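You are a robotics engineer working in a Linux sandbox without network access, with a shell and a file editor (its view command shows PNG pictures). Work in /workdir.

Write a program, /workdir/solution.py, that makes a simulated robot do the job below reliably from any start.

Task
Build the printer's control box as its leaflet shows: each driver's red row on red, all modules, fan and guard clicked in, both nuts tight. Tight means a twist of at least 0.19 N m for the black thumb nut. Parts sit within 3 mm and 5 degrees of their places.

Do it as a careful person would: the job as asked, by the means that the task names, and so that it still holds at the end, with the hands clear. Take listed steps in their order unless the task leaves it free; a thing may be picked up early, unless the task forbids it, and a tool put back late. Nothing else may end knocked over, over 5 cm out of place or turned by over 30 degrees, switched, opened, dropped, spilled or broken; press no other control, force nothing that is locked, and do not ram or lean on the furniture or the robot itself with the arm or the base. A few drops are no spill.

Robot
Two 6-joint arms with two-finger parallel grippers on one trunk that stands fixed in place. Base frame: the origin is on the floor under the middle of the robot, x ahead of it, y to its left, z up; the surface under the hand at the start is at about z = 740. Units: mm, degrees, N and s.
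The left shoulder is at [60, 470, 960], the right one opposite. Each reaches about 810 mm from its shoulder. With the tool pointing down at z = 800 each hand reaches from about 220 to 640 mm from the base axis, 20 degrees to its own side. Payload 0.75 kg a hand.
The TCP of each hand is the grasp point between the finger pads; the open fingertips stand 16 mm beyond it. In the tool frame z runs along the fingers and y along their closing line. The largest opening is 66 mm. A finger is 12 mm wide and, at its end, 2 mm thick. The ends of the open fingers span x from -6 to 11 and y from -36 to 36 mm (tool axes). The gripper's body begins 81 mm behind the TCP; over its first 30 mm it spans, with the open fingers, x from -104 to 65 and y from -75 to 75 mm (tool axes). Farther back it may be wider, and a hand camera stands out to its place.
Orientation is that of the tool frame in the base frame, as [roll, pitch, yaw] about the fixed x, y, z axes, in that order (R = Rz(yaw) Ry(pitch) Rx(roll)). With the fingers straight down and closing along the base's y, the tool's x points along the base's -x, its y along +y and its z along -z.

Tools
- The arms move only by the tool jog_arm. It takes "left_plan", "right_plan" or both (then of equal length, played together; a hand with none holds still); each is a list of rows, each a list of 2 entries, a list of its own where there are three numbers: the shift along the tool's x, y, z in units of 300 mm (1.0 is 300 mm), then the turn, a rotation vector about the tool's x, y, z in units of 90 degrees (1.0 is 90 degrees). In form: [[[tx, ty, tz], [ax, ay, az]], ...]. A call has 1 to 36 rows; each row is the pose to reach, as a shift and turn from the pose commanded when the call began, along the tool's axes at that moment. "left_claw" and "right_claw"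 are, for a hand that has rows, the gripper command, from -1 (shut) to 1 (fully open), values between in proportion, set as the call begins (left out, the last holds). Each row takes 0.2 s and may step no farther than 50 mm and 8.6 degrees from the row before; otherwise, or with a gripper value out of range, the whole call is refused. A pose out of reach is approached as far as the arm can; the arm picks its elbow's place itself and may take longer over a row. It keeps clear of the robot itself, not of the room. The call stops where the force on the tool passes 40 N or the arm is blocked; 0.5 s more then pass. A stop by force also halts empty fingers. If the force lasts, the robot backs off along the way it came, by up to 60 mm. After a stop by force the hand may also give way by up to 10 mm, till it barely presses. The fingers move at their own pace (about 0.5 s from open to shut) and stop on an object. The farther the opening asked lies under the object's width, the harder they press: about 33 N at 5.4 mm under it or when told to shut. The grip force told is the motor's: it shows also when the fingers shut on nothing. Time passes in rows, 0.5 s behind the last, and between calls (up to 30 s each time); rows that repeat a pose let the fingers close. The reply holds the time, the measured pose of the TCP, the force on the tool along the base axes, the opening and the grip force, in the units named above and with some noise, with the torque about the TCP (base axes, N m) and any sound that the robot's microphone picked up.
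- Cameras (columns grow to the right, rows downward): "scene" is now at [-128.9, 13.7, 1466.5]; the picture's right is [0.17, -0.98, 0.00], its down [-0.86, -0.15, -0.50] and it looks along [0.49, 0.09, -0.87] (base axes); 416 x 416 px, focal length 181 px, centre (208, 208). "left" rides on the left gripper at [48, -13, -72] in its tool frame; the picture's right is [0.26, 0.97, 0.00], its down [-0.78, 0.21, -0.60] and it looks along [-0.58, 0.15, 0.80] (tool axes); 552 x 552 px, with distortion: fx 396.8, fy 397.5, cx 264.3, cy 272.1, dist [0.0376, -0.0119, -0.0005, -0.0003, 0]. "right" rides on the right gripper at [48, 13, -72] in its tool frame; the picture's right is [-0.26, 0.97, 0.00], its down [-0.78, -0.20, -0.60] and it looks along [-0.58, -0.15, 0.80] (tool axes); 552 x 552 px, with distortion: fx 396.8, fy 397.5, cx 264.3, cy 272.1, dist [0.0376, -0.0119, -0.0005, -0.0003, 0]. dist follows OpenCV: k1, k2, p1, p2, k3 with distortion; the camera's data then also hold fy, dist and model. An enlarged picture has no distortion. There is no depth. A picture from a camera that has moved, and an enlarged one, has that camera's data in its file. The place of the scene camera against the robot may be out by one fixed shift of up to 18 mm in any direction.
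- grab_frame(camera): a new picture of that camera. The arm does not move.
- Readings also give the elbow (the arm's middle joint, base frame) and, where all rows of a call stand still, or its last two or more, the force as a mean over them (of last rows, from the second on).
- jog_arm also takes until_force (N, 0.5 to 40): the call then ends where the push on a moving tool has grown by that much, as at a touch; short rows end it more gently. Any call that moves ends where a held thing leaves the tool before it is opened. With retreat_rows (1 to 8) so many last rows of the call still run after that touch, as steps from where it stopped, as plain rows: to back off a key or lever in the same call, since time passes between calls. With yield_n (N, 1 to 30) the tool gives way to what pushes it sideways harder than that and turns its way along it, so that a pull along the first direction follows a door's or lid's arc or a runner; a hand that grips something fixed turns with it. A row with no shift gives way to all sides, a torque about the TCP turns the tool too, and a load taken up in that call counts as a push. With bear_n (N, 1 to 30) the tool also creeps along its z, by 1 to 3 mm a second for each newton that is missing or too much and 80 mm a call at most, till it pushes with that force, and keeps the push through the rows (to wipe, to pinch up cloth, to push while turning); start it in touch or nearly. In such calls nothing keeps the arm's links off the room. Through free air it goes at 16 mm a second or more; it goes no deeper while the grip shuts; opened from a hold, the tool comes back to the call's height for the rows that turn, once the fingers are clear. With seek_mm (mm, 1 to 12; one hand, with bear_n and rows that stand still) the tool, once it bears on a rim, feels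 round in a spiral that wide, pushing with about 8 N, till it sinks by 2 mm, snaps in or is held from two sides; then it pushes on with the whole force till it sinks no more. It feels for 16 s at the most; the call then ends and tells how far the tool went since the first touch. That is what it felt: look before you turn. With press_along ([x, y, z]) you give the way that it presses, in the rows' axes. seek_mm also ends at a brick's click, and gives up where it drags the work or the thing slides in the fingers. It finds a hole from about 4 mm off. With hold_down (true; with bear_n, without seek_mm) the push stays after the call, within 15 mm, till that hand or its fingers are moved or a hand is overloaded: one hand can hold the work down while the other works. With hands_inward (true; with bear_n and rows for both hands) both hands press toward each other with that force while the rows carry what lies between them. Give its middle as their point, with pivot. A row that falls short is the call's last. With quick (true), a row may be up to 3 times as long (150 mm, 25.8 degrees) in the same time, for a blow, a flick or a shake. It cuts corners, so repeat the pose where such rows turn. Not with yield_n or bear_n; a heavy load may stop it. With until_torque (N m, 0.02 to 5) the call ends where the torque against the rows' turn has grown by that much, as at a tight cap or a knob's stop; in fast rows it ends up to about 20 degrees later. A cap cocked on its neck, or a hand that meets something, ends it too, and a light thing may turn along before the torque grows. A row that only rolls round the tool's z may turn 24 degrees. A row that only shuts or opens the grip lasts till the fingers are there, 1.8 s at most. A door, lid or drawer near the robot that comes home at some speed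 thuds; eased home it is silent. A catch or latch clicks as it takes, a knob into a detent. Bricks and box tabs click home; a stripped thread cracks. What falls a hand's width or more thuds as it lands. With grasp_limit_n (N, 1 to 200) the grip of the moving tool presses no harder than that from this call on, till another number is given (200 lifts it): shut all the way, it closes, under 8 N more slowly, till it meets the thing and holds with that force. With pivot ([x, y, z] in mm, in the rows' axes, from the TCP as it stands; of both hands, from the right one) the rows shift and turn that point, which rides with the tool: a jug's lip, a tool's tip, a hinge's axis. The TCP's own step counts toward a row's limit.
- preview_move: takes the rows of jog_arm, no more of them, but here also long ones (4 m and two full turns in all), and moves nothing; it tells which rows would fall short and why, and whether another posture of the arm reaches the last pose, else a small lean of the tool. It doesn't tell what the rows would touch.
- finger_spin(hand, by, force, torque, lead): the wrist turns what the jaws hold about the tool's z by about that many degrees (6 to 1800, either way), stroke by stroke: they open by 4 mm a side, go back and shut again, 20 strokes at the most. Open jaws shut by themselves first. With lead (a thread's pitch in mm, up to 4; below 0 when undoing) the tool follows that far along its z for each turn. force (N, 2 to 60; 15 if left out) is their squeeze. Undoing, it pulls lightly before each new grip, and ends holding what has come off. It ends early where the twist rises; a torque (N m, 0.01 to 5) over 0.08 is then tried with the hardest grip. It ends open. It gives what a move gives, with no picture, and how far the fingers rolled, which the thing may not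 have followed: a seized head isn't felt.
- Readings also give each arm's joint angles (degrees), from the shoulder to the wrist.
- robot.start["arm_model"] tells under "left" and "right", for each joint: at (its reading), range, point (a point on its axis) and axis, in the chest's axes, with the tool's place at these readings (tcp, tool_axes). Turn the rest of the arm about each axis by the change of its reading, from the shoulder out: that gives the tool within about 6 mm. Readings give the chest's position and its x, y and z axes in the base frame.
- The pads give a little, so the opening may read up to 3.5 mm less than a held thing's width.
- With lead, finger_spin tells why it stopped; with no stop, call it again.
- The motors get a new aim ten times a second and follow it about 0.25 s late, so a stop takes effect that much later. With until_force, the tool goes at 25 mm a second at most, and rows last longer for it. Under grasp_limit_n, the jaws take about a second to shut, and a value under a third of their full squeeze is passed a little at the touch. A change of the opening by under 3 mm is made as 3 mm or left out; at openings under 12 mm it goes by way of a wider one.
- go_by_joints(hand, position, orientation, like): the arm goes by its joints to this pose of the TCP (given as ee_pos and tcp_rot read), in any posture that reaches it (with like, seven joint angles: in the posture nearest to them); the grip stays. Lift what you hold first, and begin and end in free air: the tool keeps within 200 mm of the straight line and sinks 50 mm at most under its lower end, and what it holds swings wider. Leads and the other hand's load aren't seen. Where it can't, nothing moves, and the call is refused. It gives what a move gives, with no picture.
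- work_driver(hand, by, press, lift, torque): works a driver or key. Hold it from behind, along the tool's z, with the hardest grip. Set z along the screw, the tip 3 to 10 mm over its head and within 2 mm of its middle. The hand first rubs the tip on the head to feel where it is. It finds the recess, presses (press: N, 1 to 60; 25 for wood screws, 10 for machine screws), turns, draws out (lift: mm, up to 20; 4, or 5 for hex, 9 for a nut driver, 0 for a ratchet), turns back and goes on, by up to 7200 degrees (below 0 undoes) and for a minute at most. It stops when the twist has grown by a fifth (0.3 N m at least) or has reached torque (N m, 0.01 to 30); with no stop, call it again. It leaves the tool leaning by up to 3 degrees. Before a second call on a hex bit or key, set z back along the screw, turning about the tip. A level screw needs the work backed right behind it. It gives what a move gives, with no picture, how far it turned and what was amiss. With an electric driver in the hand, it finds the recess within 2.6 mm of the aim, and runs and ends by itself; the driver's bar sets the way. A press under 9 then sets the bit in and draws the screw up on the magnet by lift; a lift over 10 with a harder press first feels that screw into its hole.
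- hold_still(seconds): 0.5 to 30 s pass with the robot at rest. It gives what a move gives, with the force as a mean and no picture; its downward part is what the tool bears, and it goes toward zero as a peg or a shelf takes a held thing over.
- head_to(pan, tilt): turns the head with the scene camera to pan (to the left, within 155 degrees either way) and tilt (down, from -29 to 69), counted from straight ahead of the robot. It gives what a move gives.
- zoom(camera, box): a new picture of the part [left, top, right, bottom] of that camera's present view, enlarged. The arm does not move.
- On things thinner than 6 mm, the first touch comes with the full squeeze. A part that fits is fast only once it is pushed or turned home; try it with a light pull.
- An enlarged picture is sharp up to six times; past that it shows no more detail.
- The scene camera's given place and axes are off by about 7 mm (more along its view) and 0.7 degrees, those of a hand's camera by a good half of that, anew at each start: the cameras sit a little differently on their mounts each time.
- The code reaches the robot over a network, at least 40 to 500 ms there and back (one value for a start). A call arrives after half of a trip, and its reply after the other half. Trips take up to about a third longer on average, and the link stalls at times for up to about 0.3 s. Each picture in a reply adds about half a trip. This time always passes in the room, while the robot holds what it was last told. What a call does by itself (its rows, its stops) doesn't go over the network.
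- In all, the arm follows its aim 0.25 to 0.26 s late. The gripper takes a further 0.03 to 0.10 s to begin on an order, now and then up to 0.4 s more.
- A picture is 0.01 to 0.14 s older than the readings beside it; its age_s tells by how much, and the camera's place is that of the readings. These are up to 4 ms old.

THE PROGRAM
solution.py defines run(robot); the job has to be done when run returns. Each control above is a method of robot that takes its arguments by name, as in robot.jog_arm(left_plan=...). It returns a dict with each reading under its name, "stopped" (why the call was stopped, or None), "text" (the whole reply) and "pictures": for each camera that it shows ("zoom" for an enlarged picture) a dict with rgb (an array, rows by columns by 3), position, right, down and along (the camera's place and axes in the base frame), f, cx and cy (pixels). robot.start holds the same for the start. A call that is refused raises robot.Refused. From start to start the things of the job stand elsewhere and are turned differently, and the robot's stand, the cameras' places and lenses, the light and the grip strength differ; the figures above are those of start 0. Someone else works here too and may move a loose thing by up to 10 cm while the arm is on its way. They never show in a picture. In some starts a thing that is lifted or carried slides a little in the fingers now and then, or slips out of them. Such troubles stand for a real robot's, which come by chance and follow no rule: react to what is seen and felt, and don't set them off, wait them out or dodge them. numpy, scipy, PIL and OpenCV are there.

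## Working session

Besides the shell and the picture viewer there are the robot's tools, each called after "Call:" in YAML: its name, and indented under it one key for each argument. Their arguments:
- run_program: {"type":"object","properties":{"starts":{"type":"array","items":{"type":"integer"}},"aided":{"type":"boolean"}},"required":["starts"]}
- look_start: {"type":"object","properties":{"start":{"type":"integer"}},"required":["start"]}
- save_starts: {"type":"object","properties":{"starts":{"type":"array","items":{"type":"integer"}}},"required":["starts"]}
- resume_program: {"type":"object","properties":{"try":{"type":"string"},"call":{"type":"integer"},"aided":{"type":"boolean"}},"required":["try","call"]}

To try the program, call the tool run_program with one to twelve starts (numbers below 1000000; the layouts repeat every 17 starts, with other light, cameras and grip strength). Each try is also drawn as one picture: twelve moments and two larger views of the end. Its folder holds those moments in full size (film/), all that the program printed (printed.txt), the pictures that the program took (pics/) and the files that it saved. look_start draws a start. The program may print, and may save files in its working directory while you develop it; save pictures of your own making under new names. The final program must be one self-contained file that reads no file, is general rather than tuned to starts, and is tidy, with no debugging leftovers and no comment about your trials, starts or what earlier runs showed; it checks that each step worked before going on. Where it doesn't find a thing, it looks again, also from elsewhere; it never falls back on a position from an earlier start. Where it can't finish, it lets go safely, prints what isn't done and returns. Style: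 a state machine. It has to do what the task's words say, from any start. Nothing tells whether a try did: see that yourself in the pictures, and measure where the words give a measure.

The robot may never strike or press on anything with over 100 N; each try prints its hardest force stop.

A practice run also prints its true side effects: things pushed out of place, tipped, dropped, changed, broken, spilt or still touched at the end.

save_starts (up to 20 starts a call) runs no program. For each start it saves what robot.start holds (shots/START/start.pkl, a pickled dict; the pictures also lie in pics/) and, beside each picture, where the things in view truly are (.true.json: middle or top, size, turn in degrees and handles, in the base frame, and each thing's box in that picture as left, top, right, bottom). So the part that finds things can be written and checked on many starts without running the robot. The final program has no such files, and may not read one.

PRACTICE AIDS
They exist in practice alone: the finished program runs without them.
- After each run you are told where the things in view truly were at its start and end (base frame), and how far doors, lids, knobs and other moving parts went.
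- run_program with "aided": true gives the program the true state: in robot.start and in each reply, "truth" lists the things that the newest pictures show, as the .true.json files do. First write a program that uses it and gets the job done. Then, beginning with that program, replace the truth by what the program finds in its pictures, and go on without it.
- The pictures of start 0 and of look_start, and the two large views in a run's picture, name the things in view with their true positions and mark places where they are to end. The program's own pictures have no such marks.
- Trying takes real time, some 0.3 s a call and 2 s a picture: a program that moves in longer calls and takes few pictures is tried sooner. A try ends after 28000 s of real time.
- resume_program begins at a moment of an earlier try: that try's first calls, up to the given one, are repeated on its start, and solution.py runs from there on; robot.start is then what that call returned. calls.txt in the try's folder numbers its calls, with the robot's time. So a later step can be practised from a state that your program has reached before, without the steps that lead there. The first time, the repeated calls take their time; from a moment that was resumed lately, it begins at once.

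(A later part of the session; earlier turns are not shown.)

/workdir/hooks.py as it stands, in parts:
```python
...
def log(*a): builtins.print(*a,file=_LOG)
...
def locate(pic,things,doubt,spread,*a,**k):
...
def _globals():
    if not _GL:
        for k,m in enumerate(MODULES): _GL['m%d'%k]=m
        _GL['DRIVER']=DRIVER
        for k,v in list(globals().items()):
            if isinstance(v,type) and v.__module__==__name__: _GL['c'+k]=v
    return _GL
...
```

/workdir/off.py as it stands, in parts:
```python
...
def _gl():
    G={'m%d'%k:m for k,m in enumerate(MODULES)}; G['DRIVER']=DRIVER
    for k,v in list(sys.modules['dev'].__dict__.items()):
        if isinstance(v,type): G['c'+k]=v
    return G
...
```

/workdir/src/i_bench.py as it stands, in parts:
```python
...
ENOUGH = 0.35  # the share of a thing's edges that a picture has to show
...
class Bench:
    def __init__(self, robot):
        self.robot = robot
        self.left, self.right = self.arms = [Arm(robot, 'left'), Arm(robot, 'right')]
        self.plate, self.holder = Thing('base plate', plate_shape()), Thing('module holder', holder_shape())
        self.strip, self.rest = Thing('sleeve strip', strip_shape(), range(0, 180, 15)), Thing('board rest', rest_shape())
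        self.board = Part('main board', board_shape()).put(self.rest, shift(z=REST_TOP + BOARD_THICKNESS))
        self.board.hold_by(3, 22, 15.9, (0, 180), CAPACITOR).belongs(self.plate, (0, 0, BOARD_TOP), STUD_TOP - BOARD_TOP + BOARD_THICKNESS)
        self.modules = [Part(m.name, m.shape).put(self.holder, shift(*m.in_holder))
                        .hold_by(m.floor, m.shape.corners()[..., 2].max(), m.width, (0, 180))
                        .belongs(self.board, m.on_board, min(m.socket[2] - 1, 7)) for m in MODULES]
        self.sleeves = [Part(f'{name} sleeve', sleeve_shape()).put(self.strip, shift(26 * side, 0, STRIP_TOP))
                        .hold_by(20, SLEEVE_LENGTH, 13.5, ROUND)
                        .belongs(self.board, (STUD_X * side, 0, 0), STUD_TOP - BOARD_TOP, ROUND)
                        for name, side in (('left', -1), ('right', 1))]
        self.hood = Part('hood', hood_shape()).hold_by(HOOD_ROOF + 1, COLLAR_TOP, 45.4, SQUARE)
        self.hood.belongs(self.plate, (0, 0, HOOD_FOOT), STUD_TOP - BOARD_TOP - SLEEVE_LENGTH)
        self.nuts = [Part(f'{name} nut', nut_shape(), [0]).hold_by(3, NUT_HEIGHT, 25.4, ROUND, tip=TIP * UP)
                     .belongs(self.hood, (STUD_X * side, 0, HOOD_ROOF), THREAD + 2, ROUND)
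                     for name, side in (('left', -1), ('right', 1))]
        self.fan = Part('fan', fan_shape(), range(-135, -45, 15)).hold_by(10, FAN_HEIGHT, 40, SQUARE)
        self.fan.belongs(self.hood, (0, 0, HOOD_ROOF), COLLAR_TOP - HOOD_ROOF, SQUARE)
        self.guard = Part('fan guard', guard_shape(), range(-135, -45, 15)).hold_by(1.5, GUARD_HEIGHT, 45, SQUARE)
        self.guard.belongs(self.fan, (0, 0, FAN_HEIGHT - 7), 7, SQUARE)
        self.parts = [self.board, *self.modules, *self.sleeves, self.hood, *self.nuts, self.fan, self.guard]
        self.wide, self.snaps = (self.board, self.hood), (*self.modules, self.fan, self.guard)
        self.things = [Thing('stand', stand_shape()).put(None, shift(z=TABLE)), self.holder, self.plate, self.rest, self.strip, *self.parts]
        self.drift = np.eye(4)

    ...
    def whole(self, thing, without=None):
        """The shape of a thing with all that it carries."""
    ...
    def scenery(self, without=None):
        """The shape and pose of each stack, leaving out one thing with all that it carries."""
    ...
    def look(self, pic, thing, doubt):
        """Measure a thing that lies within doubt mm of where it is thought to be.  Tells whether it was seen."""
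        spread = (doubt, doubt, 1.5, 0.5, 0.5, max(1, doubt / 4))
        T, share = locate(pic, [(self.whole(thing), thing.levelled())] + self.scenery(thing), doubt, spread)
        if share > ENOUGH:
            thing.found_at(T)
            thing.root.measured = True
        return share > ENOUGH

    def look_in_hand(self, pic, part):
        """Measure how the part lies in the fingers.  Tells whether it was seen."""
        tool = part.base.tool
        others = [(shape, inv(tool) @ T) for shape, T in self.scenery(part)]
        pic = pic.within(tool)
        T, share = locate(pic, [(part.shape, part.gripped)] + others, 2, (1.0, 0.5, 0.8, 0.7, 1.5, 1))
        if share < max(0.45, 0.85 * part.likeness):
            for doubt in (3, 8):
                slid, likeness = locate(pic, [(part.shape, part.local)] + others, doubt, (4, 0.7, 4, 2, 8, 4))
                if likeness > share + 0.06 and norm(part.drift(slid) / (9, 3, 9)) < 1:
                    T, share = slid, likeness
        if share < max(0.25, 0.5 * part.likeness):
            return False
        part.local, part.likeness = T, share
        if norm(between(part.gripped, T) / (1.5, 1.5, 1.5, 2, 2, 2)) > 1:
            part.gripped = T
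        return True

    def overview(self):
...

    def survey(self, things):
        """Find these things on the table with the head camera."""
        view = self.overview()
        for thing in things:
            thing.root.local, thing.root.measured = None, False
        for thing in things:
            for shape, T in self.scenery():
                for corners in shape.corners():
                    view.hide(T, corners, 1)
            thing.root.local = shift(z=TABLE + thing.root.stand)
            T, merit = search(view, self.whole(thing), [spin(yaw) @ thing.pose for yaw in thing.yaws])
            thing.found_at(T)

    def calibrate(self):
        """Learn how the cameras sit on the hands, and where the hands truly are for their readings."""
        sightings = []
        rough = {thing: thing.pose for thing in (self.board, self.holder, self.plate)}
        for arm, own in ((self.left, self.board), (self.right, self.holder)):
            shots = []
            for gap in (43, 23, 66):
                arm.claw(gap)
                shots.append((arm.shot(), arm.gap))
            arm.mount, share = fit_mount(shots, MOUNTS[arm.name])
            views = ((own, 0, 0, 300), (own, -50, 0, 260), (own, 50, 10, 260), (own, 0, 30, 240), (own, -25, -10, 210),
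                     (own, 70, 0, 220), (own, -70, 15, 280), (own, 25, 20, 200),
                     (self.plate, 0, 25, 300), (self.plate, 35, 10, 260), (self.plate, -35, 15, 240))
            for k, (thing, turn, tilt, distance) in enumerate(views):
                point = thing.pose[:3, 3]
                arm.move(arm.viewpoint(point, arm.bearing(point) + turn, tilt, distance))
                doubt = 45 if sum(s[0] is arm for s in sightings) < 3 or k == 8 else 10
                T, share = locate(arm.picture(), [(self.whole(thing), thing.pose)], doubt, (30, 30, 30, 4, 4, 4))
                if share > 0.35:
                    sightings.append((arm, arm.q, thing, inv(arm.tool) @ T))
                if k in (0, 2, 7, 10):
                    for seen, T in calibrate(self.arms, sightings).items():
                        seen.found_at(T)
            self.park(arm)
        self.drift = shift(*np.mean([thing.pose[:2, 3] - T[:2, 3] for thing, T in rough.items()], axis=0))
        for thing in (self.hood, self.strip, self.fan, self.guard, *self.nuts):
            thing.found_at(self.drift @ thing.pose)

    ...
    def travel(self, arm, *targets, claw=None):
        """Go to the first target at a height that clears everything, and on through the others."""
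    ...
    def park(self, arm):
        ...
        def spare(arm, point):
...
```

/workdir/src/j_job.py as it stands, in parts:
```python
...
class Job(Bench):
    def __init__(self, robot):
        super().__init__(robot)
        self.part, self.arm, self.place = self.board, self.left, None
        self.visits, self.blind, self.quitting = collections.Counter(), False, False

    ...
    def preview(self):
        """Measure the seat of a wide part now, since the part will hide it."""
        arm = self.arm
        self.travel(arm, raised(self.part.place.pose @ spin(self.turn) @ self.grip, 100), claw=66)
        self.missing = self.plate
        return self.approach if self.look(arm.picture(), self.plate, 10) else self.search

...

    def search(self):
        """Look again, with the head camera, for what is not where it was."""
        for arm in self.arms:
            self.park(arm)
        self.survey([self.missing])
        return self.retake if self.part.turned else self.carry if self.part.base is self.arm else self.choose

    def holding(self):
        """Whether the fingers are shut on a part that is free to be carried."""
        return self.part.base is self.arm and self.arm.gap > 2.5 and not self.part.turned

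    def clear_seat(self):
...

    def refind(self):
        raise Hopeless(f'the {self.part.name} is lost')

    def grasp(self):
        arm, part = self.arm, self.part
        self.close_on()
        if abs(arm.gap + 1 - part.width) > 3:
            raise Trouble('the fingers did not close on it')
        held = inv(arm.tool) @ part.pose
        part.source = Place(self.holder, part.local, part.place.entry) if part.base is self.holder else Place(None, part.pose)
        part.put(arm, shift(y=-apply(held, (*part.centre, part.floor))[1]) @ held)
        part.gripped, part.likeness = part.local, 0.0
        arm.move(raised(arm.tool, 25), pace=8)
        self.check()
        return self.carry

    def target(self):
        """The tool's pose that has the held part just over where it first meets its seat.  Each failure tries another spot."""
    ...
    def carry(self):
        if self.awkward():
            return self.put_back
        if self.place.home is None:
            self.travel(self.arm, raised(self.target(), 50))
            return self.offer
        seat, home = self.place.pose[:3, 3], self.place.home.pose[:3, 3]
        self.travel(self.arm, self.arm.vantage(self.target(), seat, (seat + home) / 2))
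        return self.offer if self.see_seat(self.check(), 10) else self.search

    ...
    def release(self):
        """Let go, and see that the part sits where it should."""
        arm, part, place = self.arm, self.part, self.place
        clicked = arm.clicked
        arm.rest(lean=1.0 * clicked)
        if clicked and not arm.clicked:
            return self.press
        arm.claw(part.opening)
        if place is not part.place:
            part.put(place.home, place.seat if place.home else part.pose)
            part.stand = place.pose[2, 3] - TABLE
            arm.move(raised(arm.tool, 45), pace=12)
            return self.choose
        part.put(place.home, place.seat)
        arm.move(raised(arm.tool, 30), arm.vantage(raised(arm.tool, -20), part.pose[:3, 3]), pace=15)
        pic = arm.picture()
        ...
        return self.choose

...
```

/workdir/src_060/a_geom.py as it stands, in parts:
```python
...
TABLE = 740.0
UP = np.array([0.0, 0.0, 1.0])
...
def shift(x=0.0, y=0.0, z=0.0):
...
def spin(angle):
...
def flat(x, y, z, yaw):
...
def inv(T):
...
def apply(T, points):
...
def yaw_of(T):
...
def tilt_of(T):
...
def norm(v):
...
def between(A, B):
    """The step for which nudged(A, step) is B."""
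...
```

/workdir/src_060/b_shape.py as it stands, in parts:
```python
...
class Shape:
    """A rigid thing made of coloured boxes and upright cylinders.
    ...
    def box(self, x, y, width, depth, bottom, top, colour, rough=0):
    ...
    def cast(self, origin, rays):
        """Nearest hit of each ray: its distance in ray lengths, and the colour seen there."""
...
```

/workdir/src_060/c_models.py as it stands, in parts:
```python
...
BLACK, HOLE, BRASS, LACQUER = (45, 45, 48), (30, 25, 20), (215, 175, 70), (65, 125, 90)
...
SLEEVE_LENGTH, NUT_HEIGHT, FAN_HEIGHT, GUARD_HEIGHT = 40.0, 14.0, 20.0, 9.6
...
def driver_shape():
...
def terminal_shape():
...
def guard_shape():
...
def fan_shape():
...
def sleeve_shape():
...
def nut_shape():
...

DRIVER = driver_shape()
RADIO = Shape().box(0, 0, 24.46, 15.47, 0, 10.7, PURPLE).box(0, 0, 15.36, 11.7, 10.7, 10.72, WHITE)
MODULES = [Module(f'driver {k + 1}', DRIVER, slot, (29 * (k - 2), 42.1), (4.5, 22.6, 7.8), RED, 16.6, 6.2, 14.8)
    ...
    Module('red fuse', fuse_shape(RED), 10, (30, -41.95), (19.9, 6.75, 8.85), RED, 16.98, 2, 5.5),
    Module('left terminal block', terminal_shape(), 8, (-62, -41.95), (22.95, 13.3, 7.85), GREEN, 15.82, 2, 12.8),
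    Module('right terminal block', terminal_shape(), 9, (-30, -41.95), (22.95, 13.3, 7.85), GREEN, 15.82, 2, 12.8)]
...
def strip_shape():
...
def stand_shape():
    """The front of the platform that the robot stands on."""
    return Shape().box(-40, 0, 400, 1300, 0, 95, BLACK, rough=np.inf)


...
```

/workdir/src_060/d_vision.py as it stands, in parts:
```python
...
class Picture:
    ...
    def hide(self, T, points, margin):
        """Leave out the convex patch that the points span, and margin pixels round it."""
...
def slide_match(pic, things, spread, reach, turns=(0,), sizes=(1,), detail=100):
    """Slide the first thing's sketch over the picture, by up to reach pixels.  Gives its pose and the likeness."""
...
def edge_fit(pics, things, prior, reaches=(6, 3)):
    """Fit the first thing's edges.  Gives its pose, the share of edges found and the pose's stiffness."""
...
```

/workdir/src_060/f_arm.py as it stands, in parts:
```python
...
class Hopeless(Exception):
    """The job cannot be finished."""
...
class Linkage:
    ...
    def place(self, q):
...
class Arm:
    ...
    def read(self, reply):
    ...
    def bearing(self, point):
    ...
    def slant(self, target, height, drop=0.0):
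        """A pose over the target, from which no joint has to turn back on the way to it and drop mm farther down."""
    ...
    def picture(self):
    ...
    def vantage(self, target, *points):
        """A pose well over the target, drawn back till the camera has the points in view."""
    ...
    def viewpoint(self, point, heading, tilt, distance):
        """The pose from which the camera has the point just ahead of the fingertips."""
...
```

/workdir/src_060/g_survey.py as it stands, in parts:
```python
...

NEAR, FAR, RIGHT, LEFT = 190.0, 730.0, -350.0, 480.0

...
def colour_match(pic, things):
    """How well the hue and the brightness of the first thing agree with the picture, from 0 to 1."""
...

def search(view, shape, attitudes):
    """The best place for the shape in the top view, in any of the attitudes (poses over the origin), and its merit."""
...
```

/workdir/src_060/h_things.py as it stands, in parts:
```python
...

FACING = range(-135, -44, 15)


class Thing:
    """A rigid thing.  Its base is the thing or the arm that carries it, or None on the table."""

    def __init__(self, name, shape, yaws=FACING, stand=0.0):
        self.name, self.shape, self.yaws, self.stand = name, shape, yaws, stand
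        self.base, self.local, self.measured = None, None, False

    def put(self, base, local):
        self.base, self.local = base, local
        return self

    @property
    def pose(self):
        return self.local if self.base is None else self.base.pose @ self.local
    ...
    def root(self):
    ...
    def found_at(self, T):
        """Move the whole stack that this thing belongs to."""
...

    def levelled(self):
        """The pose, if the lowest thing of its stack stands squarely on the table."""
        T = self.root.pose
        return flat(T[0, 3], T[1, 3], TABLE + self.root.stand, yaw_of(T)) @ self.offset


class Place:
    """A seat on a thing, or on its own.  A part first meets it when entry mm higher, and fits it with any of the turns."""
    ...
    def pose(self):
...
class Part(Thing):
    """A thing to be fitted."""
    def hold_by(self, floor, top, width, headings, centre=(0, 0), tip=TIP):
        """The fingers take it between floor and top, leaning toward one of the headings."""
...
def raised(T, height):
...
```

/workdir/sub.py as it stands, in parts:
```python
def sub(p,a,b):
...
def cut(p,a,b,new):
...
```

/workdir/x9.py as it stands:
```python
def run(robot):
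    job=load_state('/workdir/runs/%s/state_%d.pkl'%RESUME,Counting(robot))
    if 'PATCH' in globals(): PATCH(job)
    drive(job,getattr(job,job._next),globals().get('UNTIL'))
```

```bash
cd /workdir; python - <<'E'
from sub import *
sub('src/c_models.py',"return Shape().box(-40, 0, 400, 1300, 0, 95, BLACK, rough=np.inf)","return Shape().box(-20, 0, 400, 1300, 0, 95, BLACK, rough=np.inf)")

cut('src/g_survey.py','def search(view',None,'''def search(pic, shape, starts, reach, play=0.1):
    """The best pose for the shape within reach pixels of one of the starts, and its merit.  Height and tilt may be out by play."""
    spread, sizes = (500, 500, 2 * play, 0.1, 0.1, 30), (0.9, 1, 1.1) if play > 1 else (1,)
    found = [slide_match(pic, [(shape, T)], spread, reach, sizes=sizes, detail=40) for T in starts]
    best, tried = (None, 0.0), []
    for T, _ in sorted(found, key=lambda entry: -entry[1]):
        if len(tried) >= 6 or any(norm(between(T, other) / (15, 15, 30, 20, 20, 20)) < 1 for other in tried):
            continue
        tried.append(T)
        T, _ = slide_match(pic, [(shape, T)], spread, 15, np.arange(-9, 10, 3), np.sqrt(sizes))
        prior = (T, (10, 10, play, play, play, 10))
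        if play > 1:
            T, share = locate(pic, [(shape, T)], 5, prior[1])
        else:
            T, share, _ = edge_fit([pic], [(shape, T)], prior, (4, 2))
        _, likeness = slide_match(pic, [(shape, T)], spread, 1)
        merit = (share * max(likeness, 0) * colour_match(pic, [(shape, T)])) ** (1 / 3)
        if merit > best[1]:
            best = (T, merit)
    return best
''')

cut('src/h_things.py','FACING = ','    def put(','''class Thing:
    """A rigid thing.  Its base is the thing or the arm that carries it, or None if it lies on its own."""

    def __init__(self, name, shape, swing=45):
        self.name, self.shape, self.yaws = name, shape, range(-swing, swing + 1, 15)
        self.leave_at(flat(0, 0, TABLE, -90))

    def leave_at(self, T, play=1.0):
        """Take it to lie on its own like this.  Its height and tilt may be out by play times the usual."""
        self.stand, self.play, self.measured = shift(-T[0, 3], -T[1, 3], -TABLE) @ T, play, False
        return self.put(None, T)

''')
cut('src/h_things.py','    def levelled(self):','class Place','''    def levelled(self):
        """The pose, if the lowest thing of its stack has only slid and turned since it was left."""
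        T = self.root.pose @ inv(self.root.stand)
        return flat(T[0, 3], T[1, 3], TABLE, yaw_of(T)) @ self.root.stand @ self.offset


''')
sub('src/i_bench.py',"strip_shape(), range(0, 180, 15))","strip_shape(), 90)")
sub('src/i_bench.py',"nut_shape(), [0])","nut_shape(), 0)")
sub('src/i_bench.py',"fan_shape(), range(-135, -45, 15)).hold_by(10, FAN_HEIGHT","fan_shape()).hold_by(12.5, FAN_HEIGHT")
sub('src/i_bench.py',"guard_shape(), range(-135, -45, 15))","guard_shape())")
sub('src/i_bench.py',"Thing('stand', stand_shape()).put(None, shift(z=TABLE))","Thing('stand', stand_shape()).leave_at(shift(z=TABLE))")
sub('src/i_bench.py',"spread = (doubt, doubt, 1.5, 0.5, 0.5, max(1, doubt / 4))","spread = (doubt, doubt, *thing.root.play * np.array([1.5, 0.5, 0.5]), max(1, doubt / 4))")
sub('src/i_bench.py',"if share < max(0.45, 0.85 * part.likeness):","if share < max(0.36, 0.85 * part.likeness):")
sub('src/j_job.py',"part.gripped, part.likeness = part.local, 0.0","part.gripped, part.likeness = part.local, 0.52")
cut('src/i_bench.py','    def survey(self','    def calibrate(self','''    def survey(self, things):
        """Find these things on the table with the head camera.  Tells whether all were seen."""
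        view = self.overview()
        last = {thing: thing.levelled() for thing in things}
        for thing in things:
            thing.root.local, thing.root.measured = None, False
        merits = []
        for thing in things:
            for shape, T in self.scenery():
                for corners in shape.corners():
                    view.hide(T, corners, 1)
            starts = [flat(x, y, 0, yaw) @ shift(*-last[thing][:2, 3]) @ last[thing] for x, y in SPOTS for yaw in thing.yaws]
            T, merit = search(view, self.whole(thing), starts, 140)
            thing.found_at(T if merit > 0.3 else last[thing])
            merits.append(merit)
        return min(merits) > 0.3

    def ground(self, point, without):
        """The spot on which something would land that fell from over the point."""
        high = np.r_[point[:2], TABLE + 200]
        falls = [shape.cast(apply(inv(T), high), -T[2:3, :3])[0][0] for shape, T in self.scenery(without)]
        return high - min(falls + [200]) * UP

    def view(self, point, turn, distance):
        """A picture of the point by the nearest free hand."""
        free = [arm for arm in self.arms if not any(part.base is arm for part in self.parts)]
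        arm = min(free, key=lambda arm: norm(arm.shoulder - point))
        self.park(self.right if arm is self.left else self.left)
        poses = [arm.viewpoint(point, arm.bearing(point) + turn, tilt, distance) for tilt in range(0, 46, 5)]
        self.travel(arm, max(poses, key=lambda T: min(arm.spare(T), 25)), claw=66)
        return arm.picture()

    def hunt(self, thing, spot):
        """Find a thing with the hands' cameras: round the spot, and then all over the table.  Tells whether it was seen."""
        shape, last = self.whole(thing), thing.pose
        size = np.abs(shape.corners()[..., :2]).max()
        twins = [other for other in self.things if other is not thing and other.shape is thing.shape]
        for point in [spot[:2]] + sorted(SPOTS, key=lambda point: norm(point - spot[:2])):
            point = self.ground(point, thing)
            pic = self.view(point, 0, 240 + size)
            for twin in twins:
                pic.hide(twin.pose, twin.shape.corners().reshape(-1, 3), 2)
            point[2] -= shape.corners()[..., 2].min()
            T, merit = search(pic, shape, [flat(*point, yaw_of(last) + yaw) for yaw in thing.yaws], 230, 8)
            if merit > 0.4:
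                T, share = locate(self.view(T[:3, 3], 25, 170 + size), [(shape, T)], 12, (10, 10, 10, 5, 5, 5))
                if share > ENOUGH:
                    thing.leave_at(T, 4.0).measured = True
                    return True
        return False

''')
sub('src/g_survey.py',"NEAR, FAR, RIGHT, LEFT = 190.0, 730.0, -350.0, 480.0","FAR, LEFT = 730.0, 480.0\nSPOTS = list(itertools.product((325, 595), (-212, 65, 342)))")
sub('src/i_bench.py',"""        self.sleeves = [Part(f'{name} sleeve', sleeve_shape())""","""        self.sleeves = [Part(f'{name} sleeve', SLEEVE, 0)""")
sub('src/i_bench.py',"nut_shape(), 0)","NUT, 0)")
sub('src/c_models.py',"DRIVER = driver_shape()\n","DRIVER, TERMINAL, SLEEVE, NUT = driver_shape(), terminal_shape(), sleeve_shape(), nut_shape()\n")
s=open('src/c_models.py').read().replace("block', terminal_shape(),","block', TERMINAL,"); open('src/c_models.py','w').write(s)
sub('src/i_bench.py',"Part(m.name, m.shape).put","Part(m.name, m.shape, 180).put")

sub('src/j_job.py',"""        self.travel(arm, raised(self.part.place.pose @ spin(self.turn) @ self.grip, 100), claw=66)""",
"""        seat = self.part.place.pose
        self.travel(arm, arm.vantage(raised(seat @ spin(self.turn) @ self.grip, 30), seat[:3, 3]), claw=66)""")
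sub('src/j_job.py',"""        if self.place.home is None:
            self.travel(self.arm, raised(self.target(), 50))
            return self.offer""","""        if self.place.home is None or self.part in self.wide:
            self.travel(self.arm, self.arm.slant(self.target(), 60))
            return self.offer""")
sub('src/j_job.py',"""            part.put(place.home, place.seat if place.home else part.pose)
            part.stand = place.pose[2, 3] - TABLE
""","""            if place.home:
                part.put(place.home, place.seat)
            else:
                left = part.pose
                part.leave_at(place.pose, part.play).put(None, left).measured = True
""")
cut('src/j_job.py','    def search(self):','    def holding(self)','''    def search(self):
        """Look again for what is not where it was: with the head camera, or with the hands' if that has not helped."""
        thing = self.missing
        for arm in self.arms:
            self.park(arm)
        self.searches[thing] += 1
        if not (self.searches[thing] % 3 and self.survey([thing]) or self.hunt(thing, thing.pose[:3, 3])):
            raise Hopeless(f'the {thing.name} is nowhere to be seen')
        return self.retake if self.part.turned else self.carry if self.part.base is self.arm else self.choose

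''')
cut('src/j_job.py','    def refind(self):','    def grasp(self)','''    def refind(self):
        """Look for a part that has left the fingers."""
        part = self.part
        if not self.hunt(part.leave_at(part.pose), part.pose[:3, 3]):
            raise Hopeless(f'the {part.name} is lost')
        off = inv(part.place.pose) @ part.pose
        if part.turned and norm(off[:2, 3]) < 4 and tilt_of(off) < 10:
            return self.regrip
        part.turned = 0.0
        if norm(off[:3, 3]) < 2.5 and tilt_of(off) < 5 and (part in (*self.sleeves, self.hood) or self.arm.clicked):
            part.put(part.place.home, part.place.seat).fitted = True
        return self.choose

''')
sub('src/j_job.py',"self.visits, self.blind, self.quitting = collections.Counter(), False, False","self.visits, self.searches = collections.Counter(), collections.Counter()\n        self.blind, self.quitting = False, False")
E
cat >> hooks.py <<'E'
_search=search
def search(pic,shape,starts,reach,play=0.1):
    t0=time.time(); T,m=_search(pic,shape,starts,reach,play)
    log('   search merit %.2f'%m, None if T is None else (T[:3,3],round(yaw_of(T)),round(tilt_of(T))),'%.1fs'%(time.time()-t0)); return T,m
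def UPGRADE(j):
    "bring a job pickled by an older source up to date"
    if not hasattr(j,'searches'): j.searches=collections.Counter()
    for t in j.things:
        if np.ndim(t.stand)==0:
            t.stand=shift(z=t.stand); t.play=1.0; t.yaws=range(-45,46,15)
    for t in j.nuts: t.shape=NUT; t.yaws=[0]
    for t in j.sleeves: t.shape=SLEEVE; t.yaws=[0]
    for t in j.modules: t.yaws=range(-180,181,15)
    for t in j.modules[-2:]: t.shape=TERMINAL
    j.things[0].shape=stand_shape(); j.fan.floor=12.5
E
sed -i "s/_GL\['DRIVER'\]=DRIVER/_GL.update(DRIVER=DRIVER,TERMINAL=TERMINAL,SLEEVE=SLEEVE,NUT=NUT)/" hooks.py
sed -i "s/G\['DRIVER'\]=DRIVER/G.update(DRIVER=DRIVER,TERMINAL=TERMINAL,SLEEVE=SLEEVE,NUT=NUT)/" off.py
sed -i "s/    if 'PATCH' in globals(): PATCH(job)/    UPGRADE(job)\n&/" x9.py
./B 060_start105 85 "UNTIL=lambda j,n: j.part is not j.board"; grep -n "NEAR\|RIGHT" src/*.py
```

```text
src/e_fingers.py:66:            inner = cv2.remap(pic.tones[..., 0], (pixels[:, None] + (where[..., None] - 3) * across[:, None]).astype('f4'), None, cv2.INTER_LINEAR)
```

Call:
resume_program:
  try: "060_start105"
  call: 85

```text
start 105: the program ran to its end; ended at 334 s after 54 calls; force stops 0; side effects: none; picture: runs/061_start105/film.png
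truly, at the start (base frame, mm): steel base plate middle [448.0, 73.0, 775.0], turned -100.0 degrees; main board middle [360.0, 321.0, 766.0], turned -87.0 degrees; vented hood middle [694.0, 314.0, 772.0], turned -99.0 degrees; spacer sleeve middle [574.0, -34.0, 766.0], turned 94.0 degrees; motor driver middle [426.0, -91.0, 761.0], turned -81.0 degrees; motor driver middle [432.0, -130.0, 761.0], turned -81.0 degrees; motor driver middle [438.0, -170.0, 761.0], turned -81.0 degrees; motor driver middle [445.0, -209.0, 761.0], turned -81.0 degrees; motor driver middle [399.0, -216.0, 761.0], turned -81.0 degrees; radio module middle [380.0, -98.0, 757.0], turned -81.0 degrees; heat sink middle [387.0, -137.0, 758.0], turned -81.0 degrees; heater relay middle [393.0, -177.0, 759.0], turned -81.0 degrees; terminal block middle [335.0, -105.0, 759.0], turned -81.0 degrees; terminal block middle [341.0, -145.0, 759.0], turned -81.0 degrees; red blade fuse middle [348.0, -184.0, 760.0], turned -81.0 degrees; yellow blade fuse middle [354.0, -224.0, 760.0], turned -81.0 degrees
truly, at the end (base frame, mm): steel base plate middle [308.0, 67.0, 775.0], turned -97.0 degrees; main board middle [307.0, 67.0, 770.0], turned -97.0 degrees; vented hood middle [694.0, 314.0, 772.0], turned -99.0 degrees; spacer sleeve middle [574.0, -34.0, 766.0], turned 94.0 degrees; motor driver middle [426.0, -91.0, 761.0], turned -81.0 degrees; motor driver middle [432.0, -130.0, 761.0], turned -81.0 degrees; motor driver middle [438.0, -170.0, 761.0], turned -81.0 degrees; radio module middle [380.0, -98.0, 757.0], turned -81.0 degrees; heat sink middle [387.0, -137.0, 758.0], turned -81.0 degrees; terminal block middle [335.0, -105.0, 759.0], turned -81.0 degrees; terminal block middle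 [341.0, -145.0, 759.0], turned -81.0 degrees; red blade fuse middle [348.0, -184.0, 760.0], turned -81.0 degrees; yellow blade fuse middle [354.0, -224.0, 760.0], turned -81.0 degrees; cooling fan middle [621.0, 143.0, 750.0], turned -119.0 degrees; fan guard middle [613.0, 44.0, 745.0], turned -114.0 degrees; poppy pane middle [434.0, -430.0, 792.0], turned -90.0 degrees
c100 main board: the left arm was stopped in row 7 (left hand): the held thing left the tool; the commanded pose is now the measured one
```

```bash
cd /workdir; ./L 061 | cut -c1-170 | grep -v slide | head -70; python vs.py 061 3 500 0-5
```

```text
== state refind at call 85
-- refind main board 
 c86 l move err [-1.27 -0.6 0.41 0.07 -0.07 0.6] F[3 -1 -7] gap 66.0/0
 v0 c87 search doubt 5 share 0.65 moved [-0.31 -0.48 0.39 0.14 -0.59 -0.37] 0.2s
 v1 c87 search doubt 5 share 0.65 moved [-4.73 1.52 6.84 0.1 -0.65 5.9] 0.1s
 v2 c87 search doubt 5 share 0.65 moved [2.95 3.07 1.07 0.17 -0.59 -6.3] 0.1s
 v3 c87 search doubt 5 share 0.07 moved [0.18 -0.65 1.51 1.91 1.64 0.13] 0.1s
 v4 c87 search doubt 5 share 0.10 moved [7.87 1.33 -0.97 6.06 1.18 -7.57] 0.1s
 v5 c87 search doubt 5 share 0.06 moved [0.26 0.4 -2.87 -0.54 2.92 -0.2] 0.1s
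 search merit 0.70 (array([362.79, 322.68, 756.02]), -87, 1) 1.3s
 c88 l move err [-0.99 -0.44 1.13 -0.15 -0.13 -0.25] F[-1 1 5] gap 66.0/0
 v6 c89 hunt doubt 12 share 0.66 moved [0.21 -0.26 -0.09 -0.34 0.2 -0.04] 0.2s
== state choose at call 89
-- choose main board @9s
-- preview main board 
 c90 l move err [-1.45 -0.19 0.49 0.2 0.08 -0.24] F[-12 14 -1] gap 66.0/0
 v7 c91 look doubt 10 share 0.47 moved [-0.13 -0.07 -0.07 0.03 -0.07 0] 0.2s
== state approach at call 91
-- approach main board l tilt 0 
 c92 l move err [0.09 1.24 -1.1 -0.02 0.03 -0.31] F[-2 0 4] gap 29.9/0
 v8 c93 look doubt 20 share 0.69 moved [-0.26 -0.02 0.23 0.26 0.22 0.08] 0.3s
 c94 l move err [0.28 -0.24 0.27 -0.03 -0.09 0.04] F[-8 4 4] gap 29.9/0
 v9 c95 look doubt 3 share 0.61 moved [-0.24 -0.11 0.09 0.3 0.45 -0] 0.2s
-- grasp main board 
 c99 l rest F[-1 1 -1] gap 15.0/30
 <100 jog_arm> stopped in row 7 (left hand): the held thing left the tool; the commanded pose is now the measured one
 c100 l move err [-0.79 -0.36 -0.31 0.15 0.58 -0.29] F[-3 2 -0] gap 0.0/23
TROUBLE main board: the left arm was stopped in row 7 (left hand): the held thing left the tool; the commanded pose is now the measured one
== state recover at call 100
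-- recover main board 
 c101 l rest F[-2 2 -7] gap 0.0/24
 c102 l claw 29.9 F[3 -1 -5] gap 29.9/0
 c103 l move err [1.95 -1.6 3.28 -0.37 -0.49 -0.1] F[0 1 -10] gap 29.9/0
== state refind at call 103
-- refind main board 
 c104 l move err [-1.62 0.27 -0.79 0 -0.18 -0.13] F[1 -0 -7] gap 66.0/0
 v10 c105 search doubt 5 share 0.64 moved [-0.02 -0.86 3.89 0.01 -0.65 -0.18] 0.2s
 v11 c105 search doubt 5 share 0.64 moved [-7.29 0.69 10.11 -0.03 -0.7 5.84] 0.2s
 v12 c105 search doubt 5 share 0.64 moved [5.42 3.04 -3.78 0.05 -0.59 -6.25] 0.1s
 v13 c105 search doubt 5 share 0.07 moved [0.44 0.52 -2.88 0.51 1.57 -0.33] 0.1s
 v14 c105 search doubt 5 share 0.07 moved [0.41 0.01 -1.15 1.53 0.94 0.79] 0.1s
 v15 c105 search doubt 5 share 0.06 moved [0.37 0.06 1.69 1.69 1.09 1.27] 0.1s
 search merit 0.70 (array([359.94, 322.51, 755.89]), -88, 1) 1.4s
 c106 l move err [0.04 -0.44 2.15 -0.34 -0.31 0.39] F[-1 0 4] gap 66.0/0
 v16 c107 hunt doubt 12 share 0.66 moved [0.24 -0.12 -0.01 -0.21 0.17 -0.05] 0.2s
== state choose at call 107
-- choose main board @37s
-- preview main board 
 c108 l move err [0.68 -0.69 0.98 0.28 -0.03 -0.15] F[-11 13 -2] gap 66.0/0
 v17 c109 look doubt 10 share 0.50 moved [-0.23 -0.26 -0.15 0.12 -0.02 -0] 0.2s
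== state approach at call 109
-- approach main board l tilt 0 
 c110 l move err [0.95 -0.94 -0.03 -0.22 -0.14 0.03] F[-2 1 4] gap 29.9/0
 v18 c111 look doubt 20 share 0.68 moved [-0.02 -0.04 0.38 0.25 0.26 0.11] 0.3s
 c112 l move err [-0.32 -1.39 0.67 0.07 -0.1 0.15] F[-8 5 4] gap 29.9/0
 v19 c113 look doubt 3 share 0.63 moved [-0.4 0.06 0.16 0.28 0.46 -0] 0.2s
-- grasp main board 
 c117 l rest F[-1 0 -1] gap 15.0/30
 c118 l move err [-0.81 1.18 -1.73 0.28 0.38 -0.19] F[-2 -1 -12] gap 15.0/30
 v20 c119 look_in_hand doubt 2 share 0.51 moved [-0.26 0.08 -0.59 -0.18 -0.18 0.28] 0.2s
-- carry main board 
 c120 l move err [-1.64 -0.05 1.93 -0.01 -0.05 -0.14] F[-11 14 -3] gap 15.0/30
== state offer at call 120
-- offer main board 
 c121 l move err [-0.49 -1.33 -0.85 -0.05 0.15 -0.16] proud [-2.01 6.63 72.74] F[3 -2 5] gap 15.0/30
 v21 c122 look_in_hand doubt 2 share 0.50 moved [-0.28 0.05 -0.57 -0.07 -0.26 0.32] 0.2s
 c126 l close_in miss [0.02 -0.43 1.03] askew [-0.16 0.26 -0.09] proud [-0.42 -0.1 50.67] F[3 -3 4] gap 15.0/30
-- enter main board 
 c127 l wiggle 3.5 proud [-1.28 -0.4 46.91] F[1 0 2] gap 15.0/30
 v22 c128 look_in_hand doubt 2 share 0.49 moved [-0.26 0.05 -0.58 -0.1 -0.23 0.21] 0.2s
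```

```bash
cd /workdir; ./B; rm -rf src_062; cp -r src src_062
```

```text
(no output)
```

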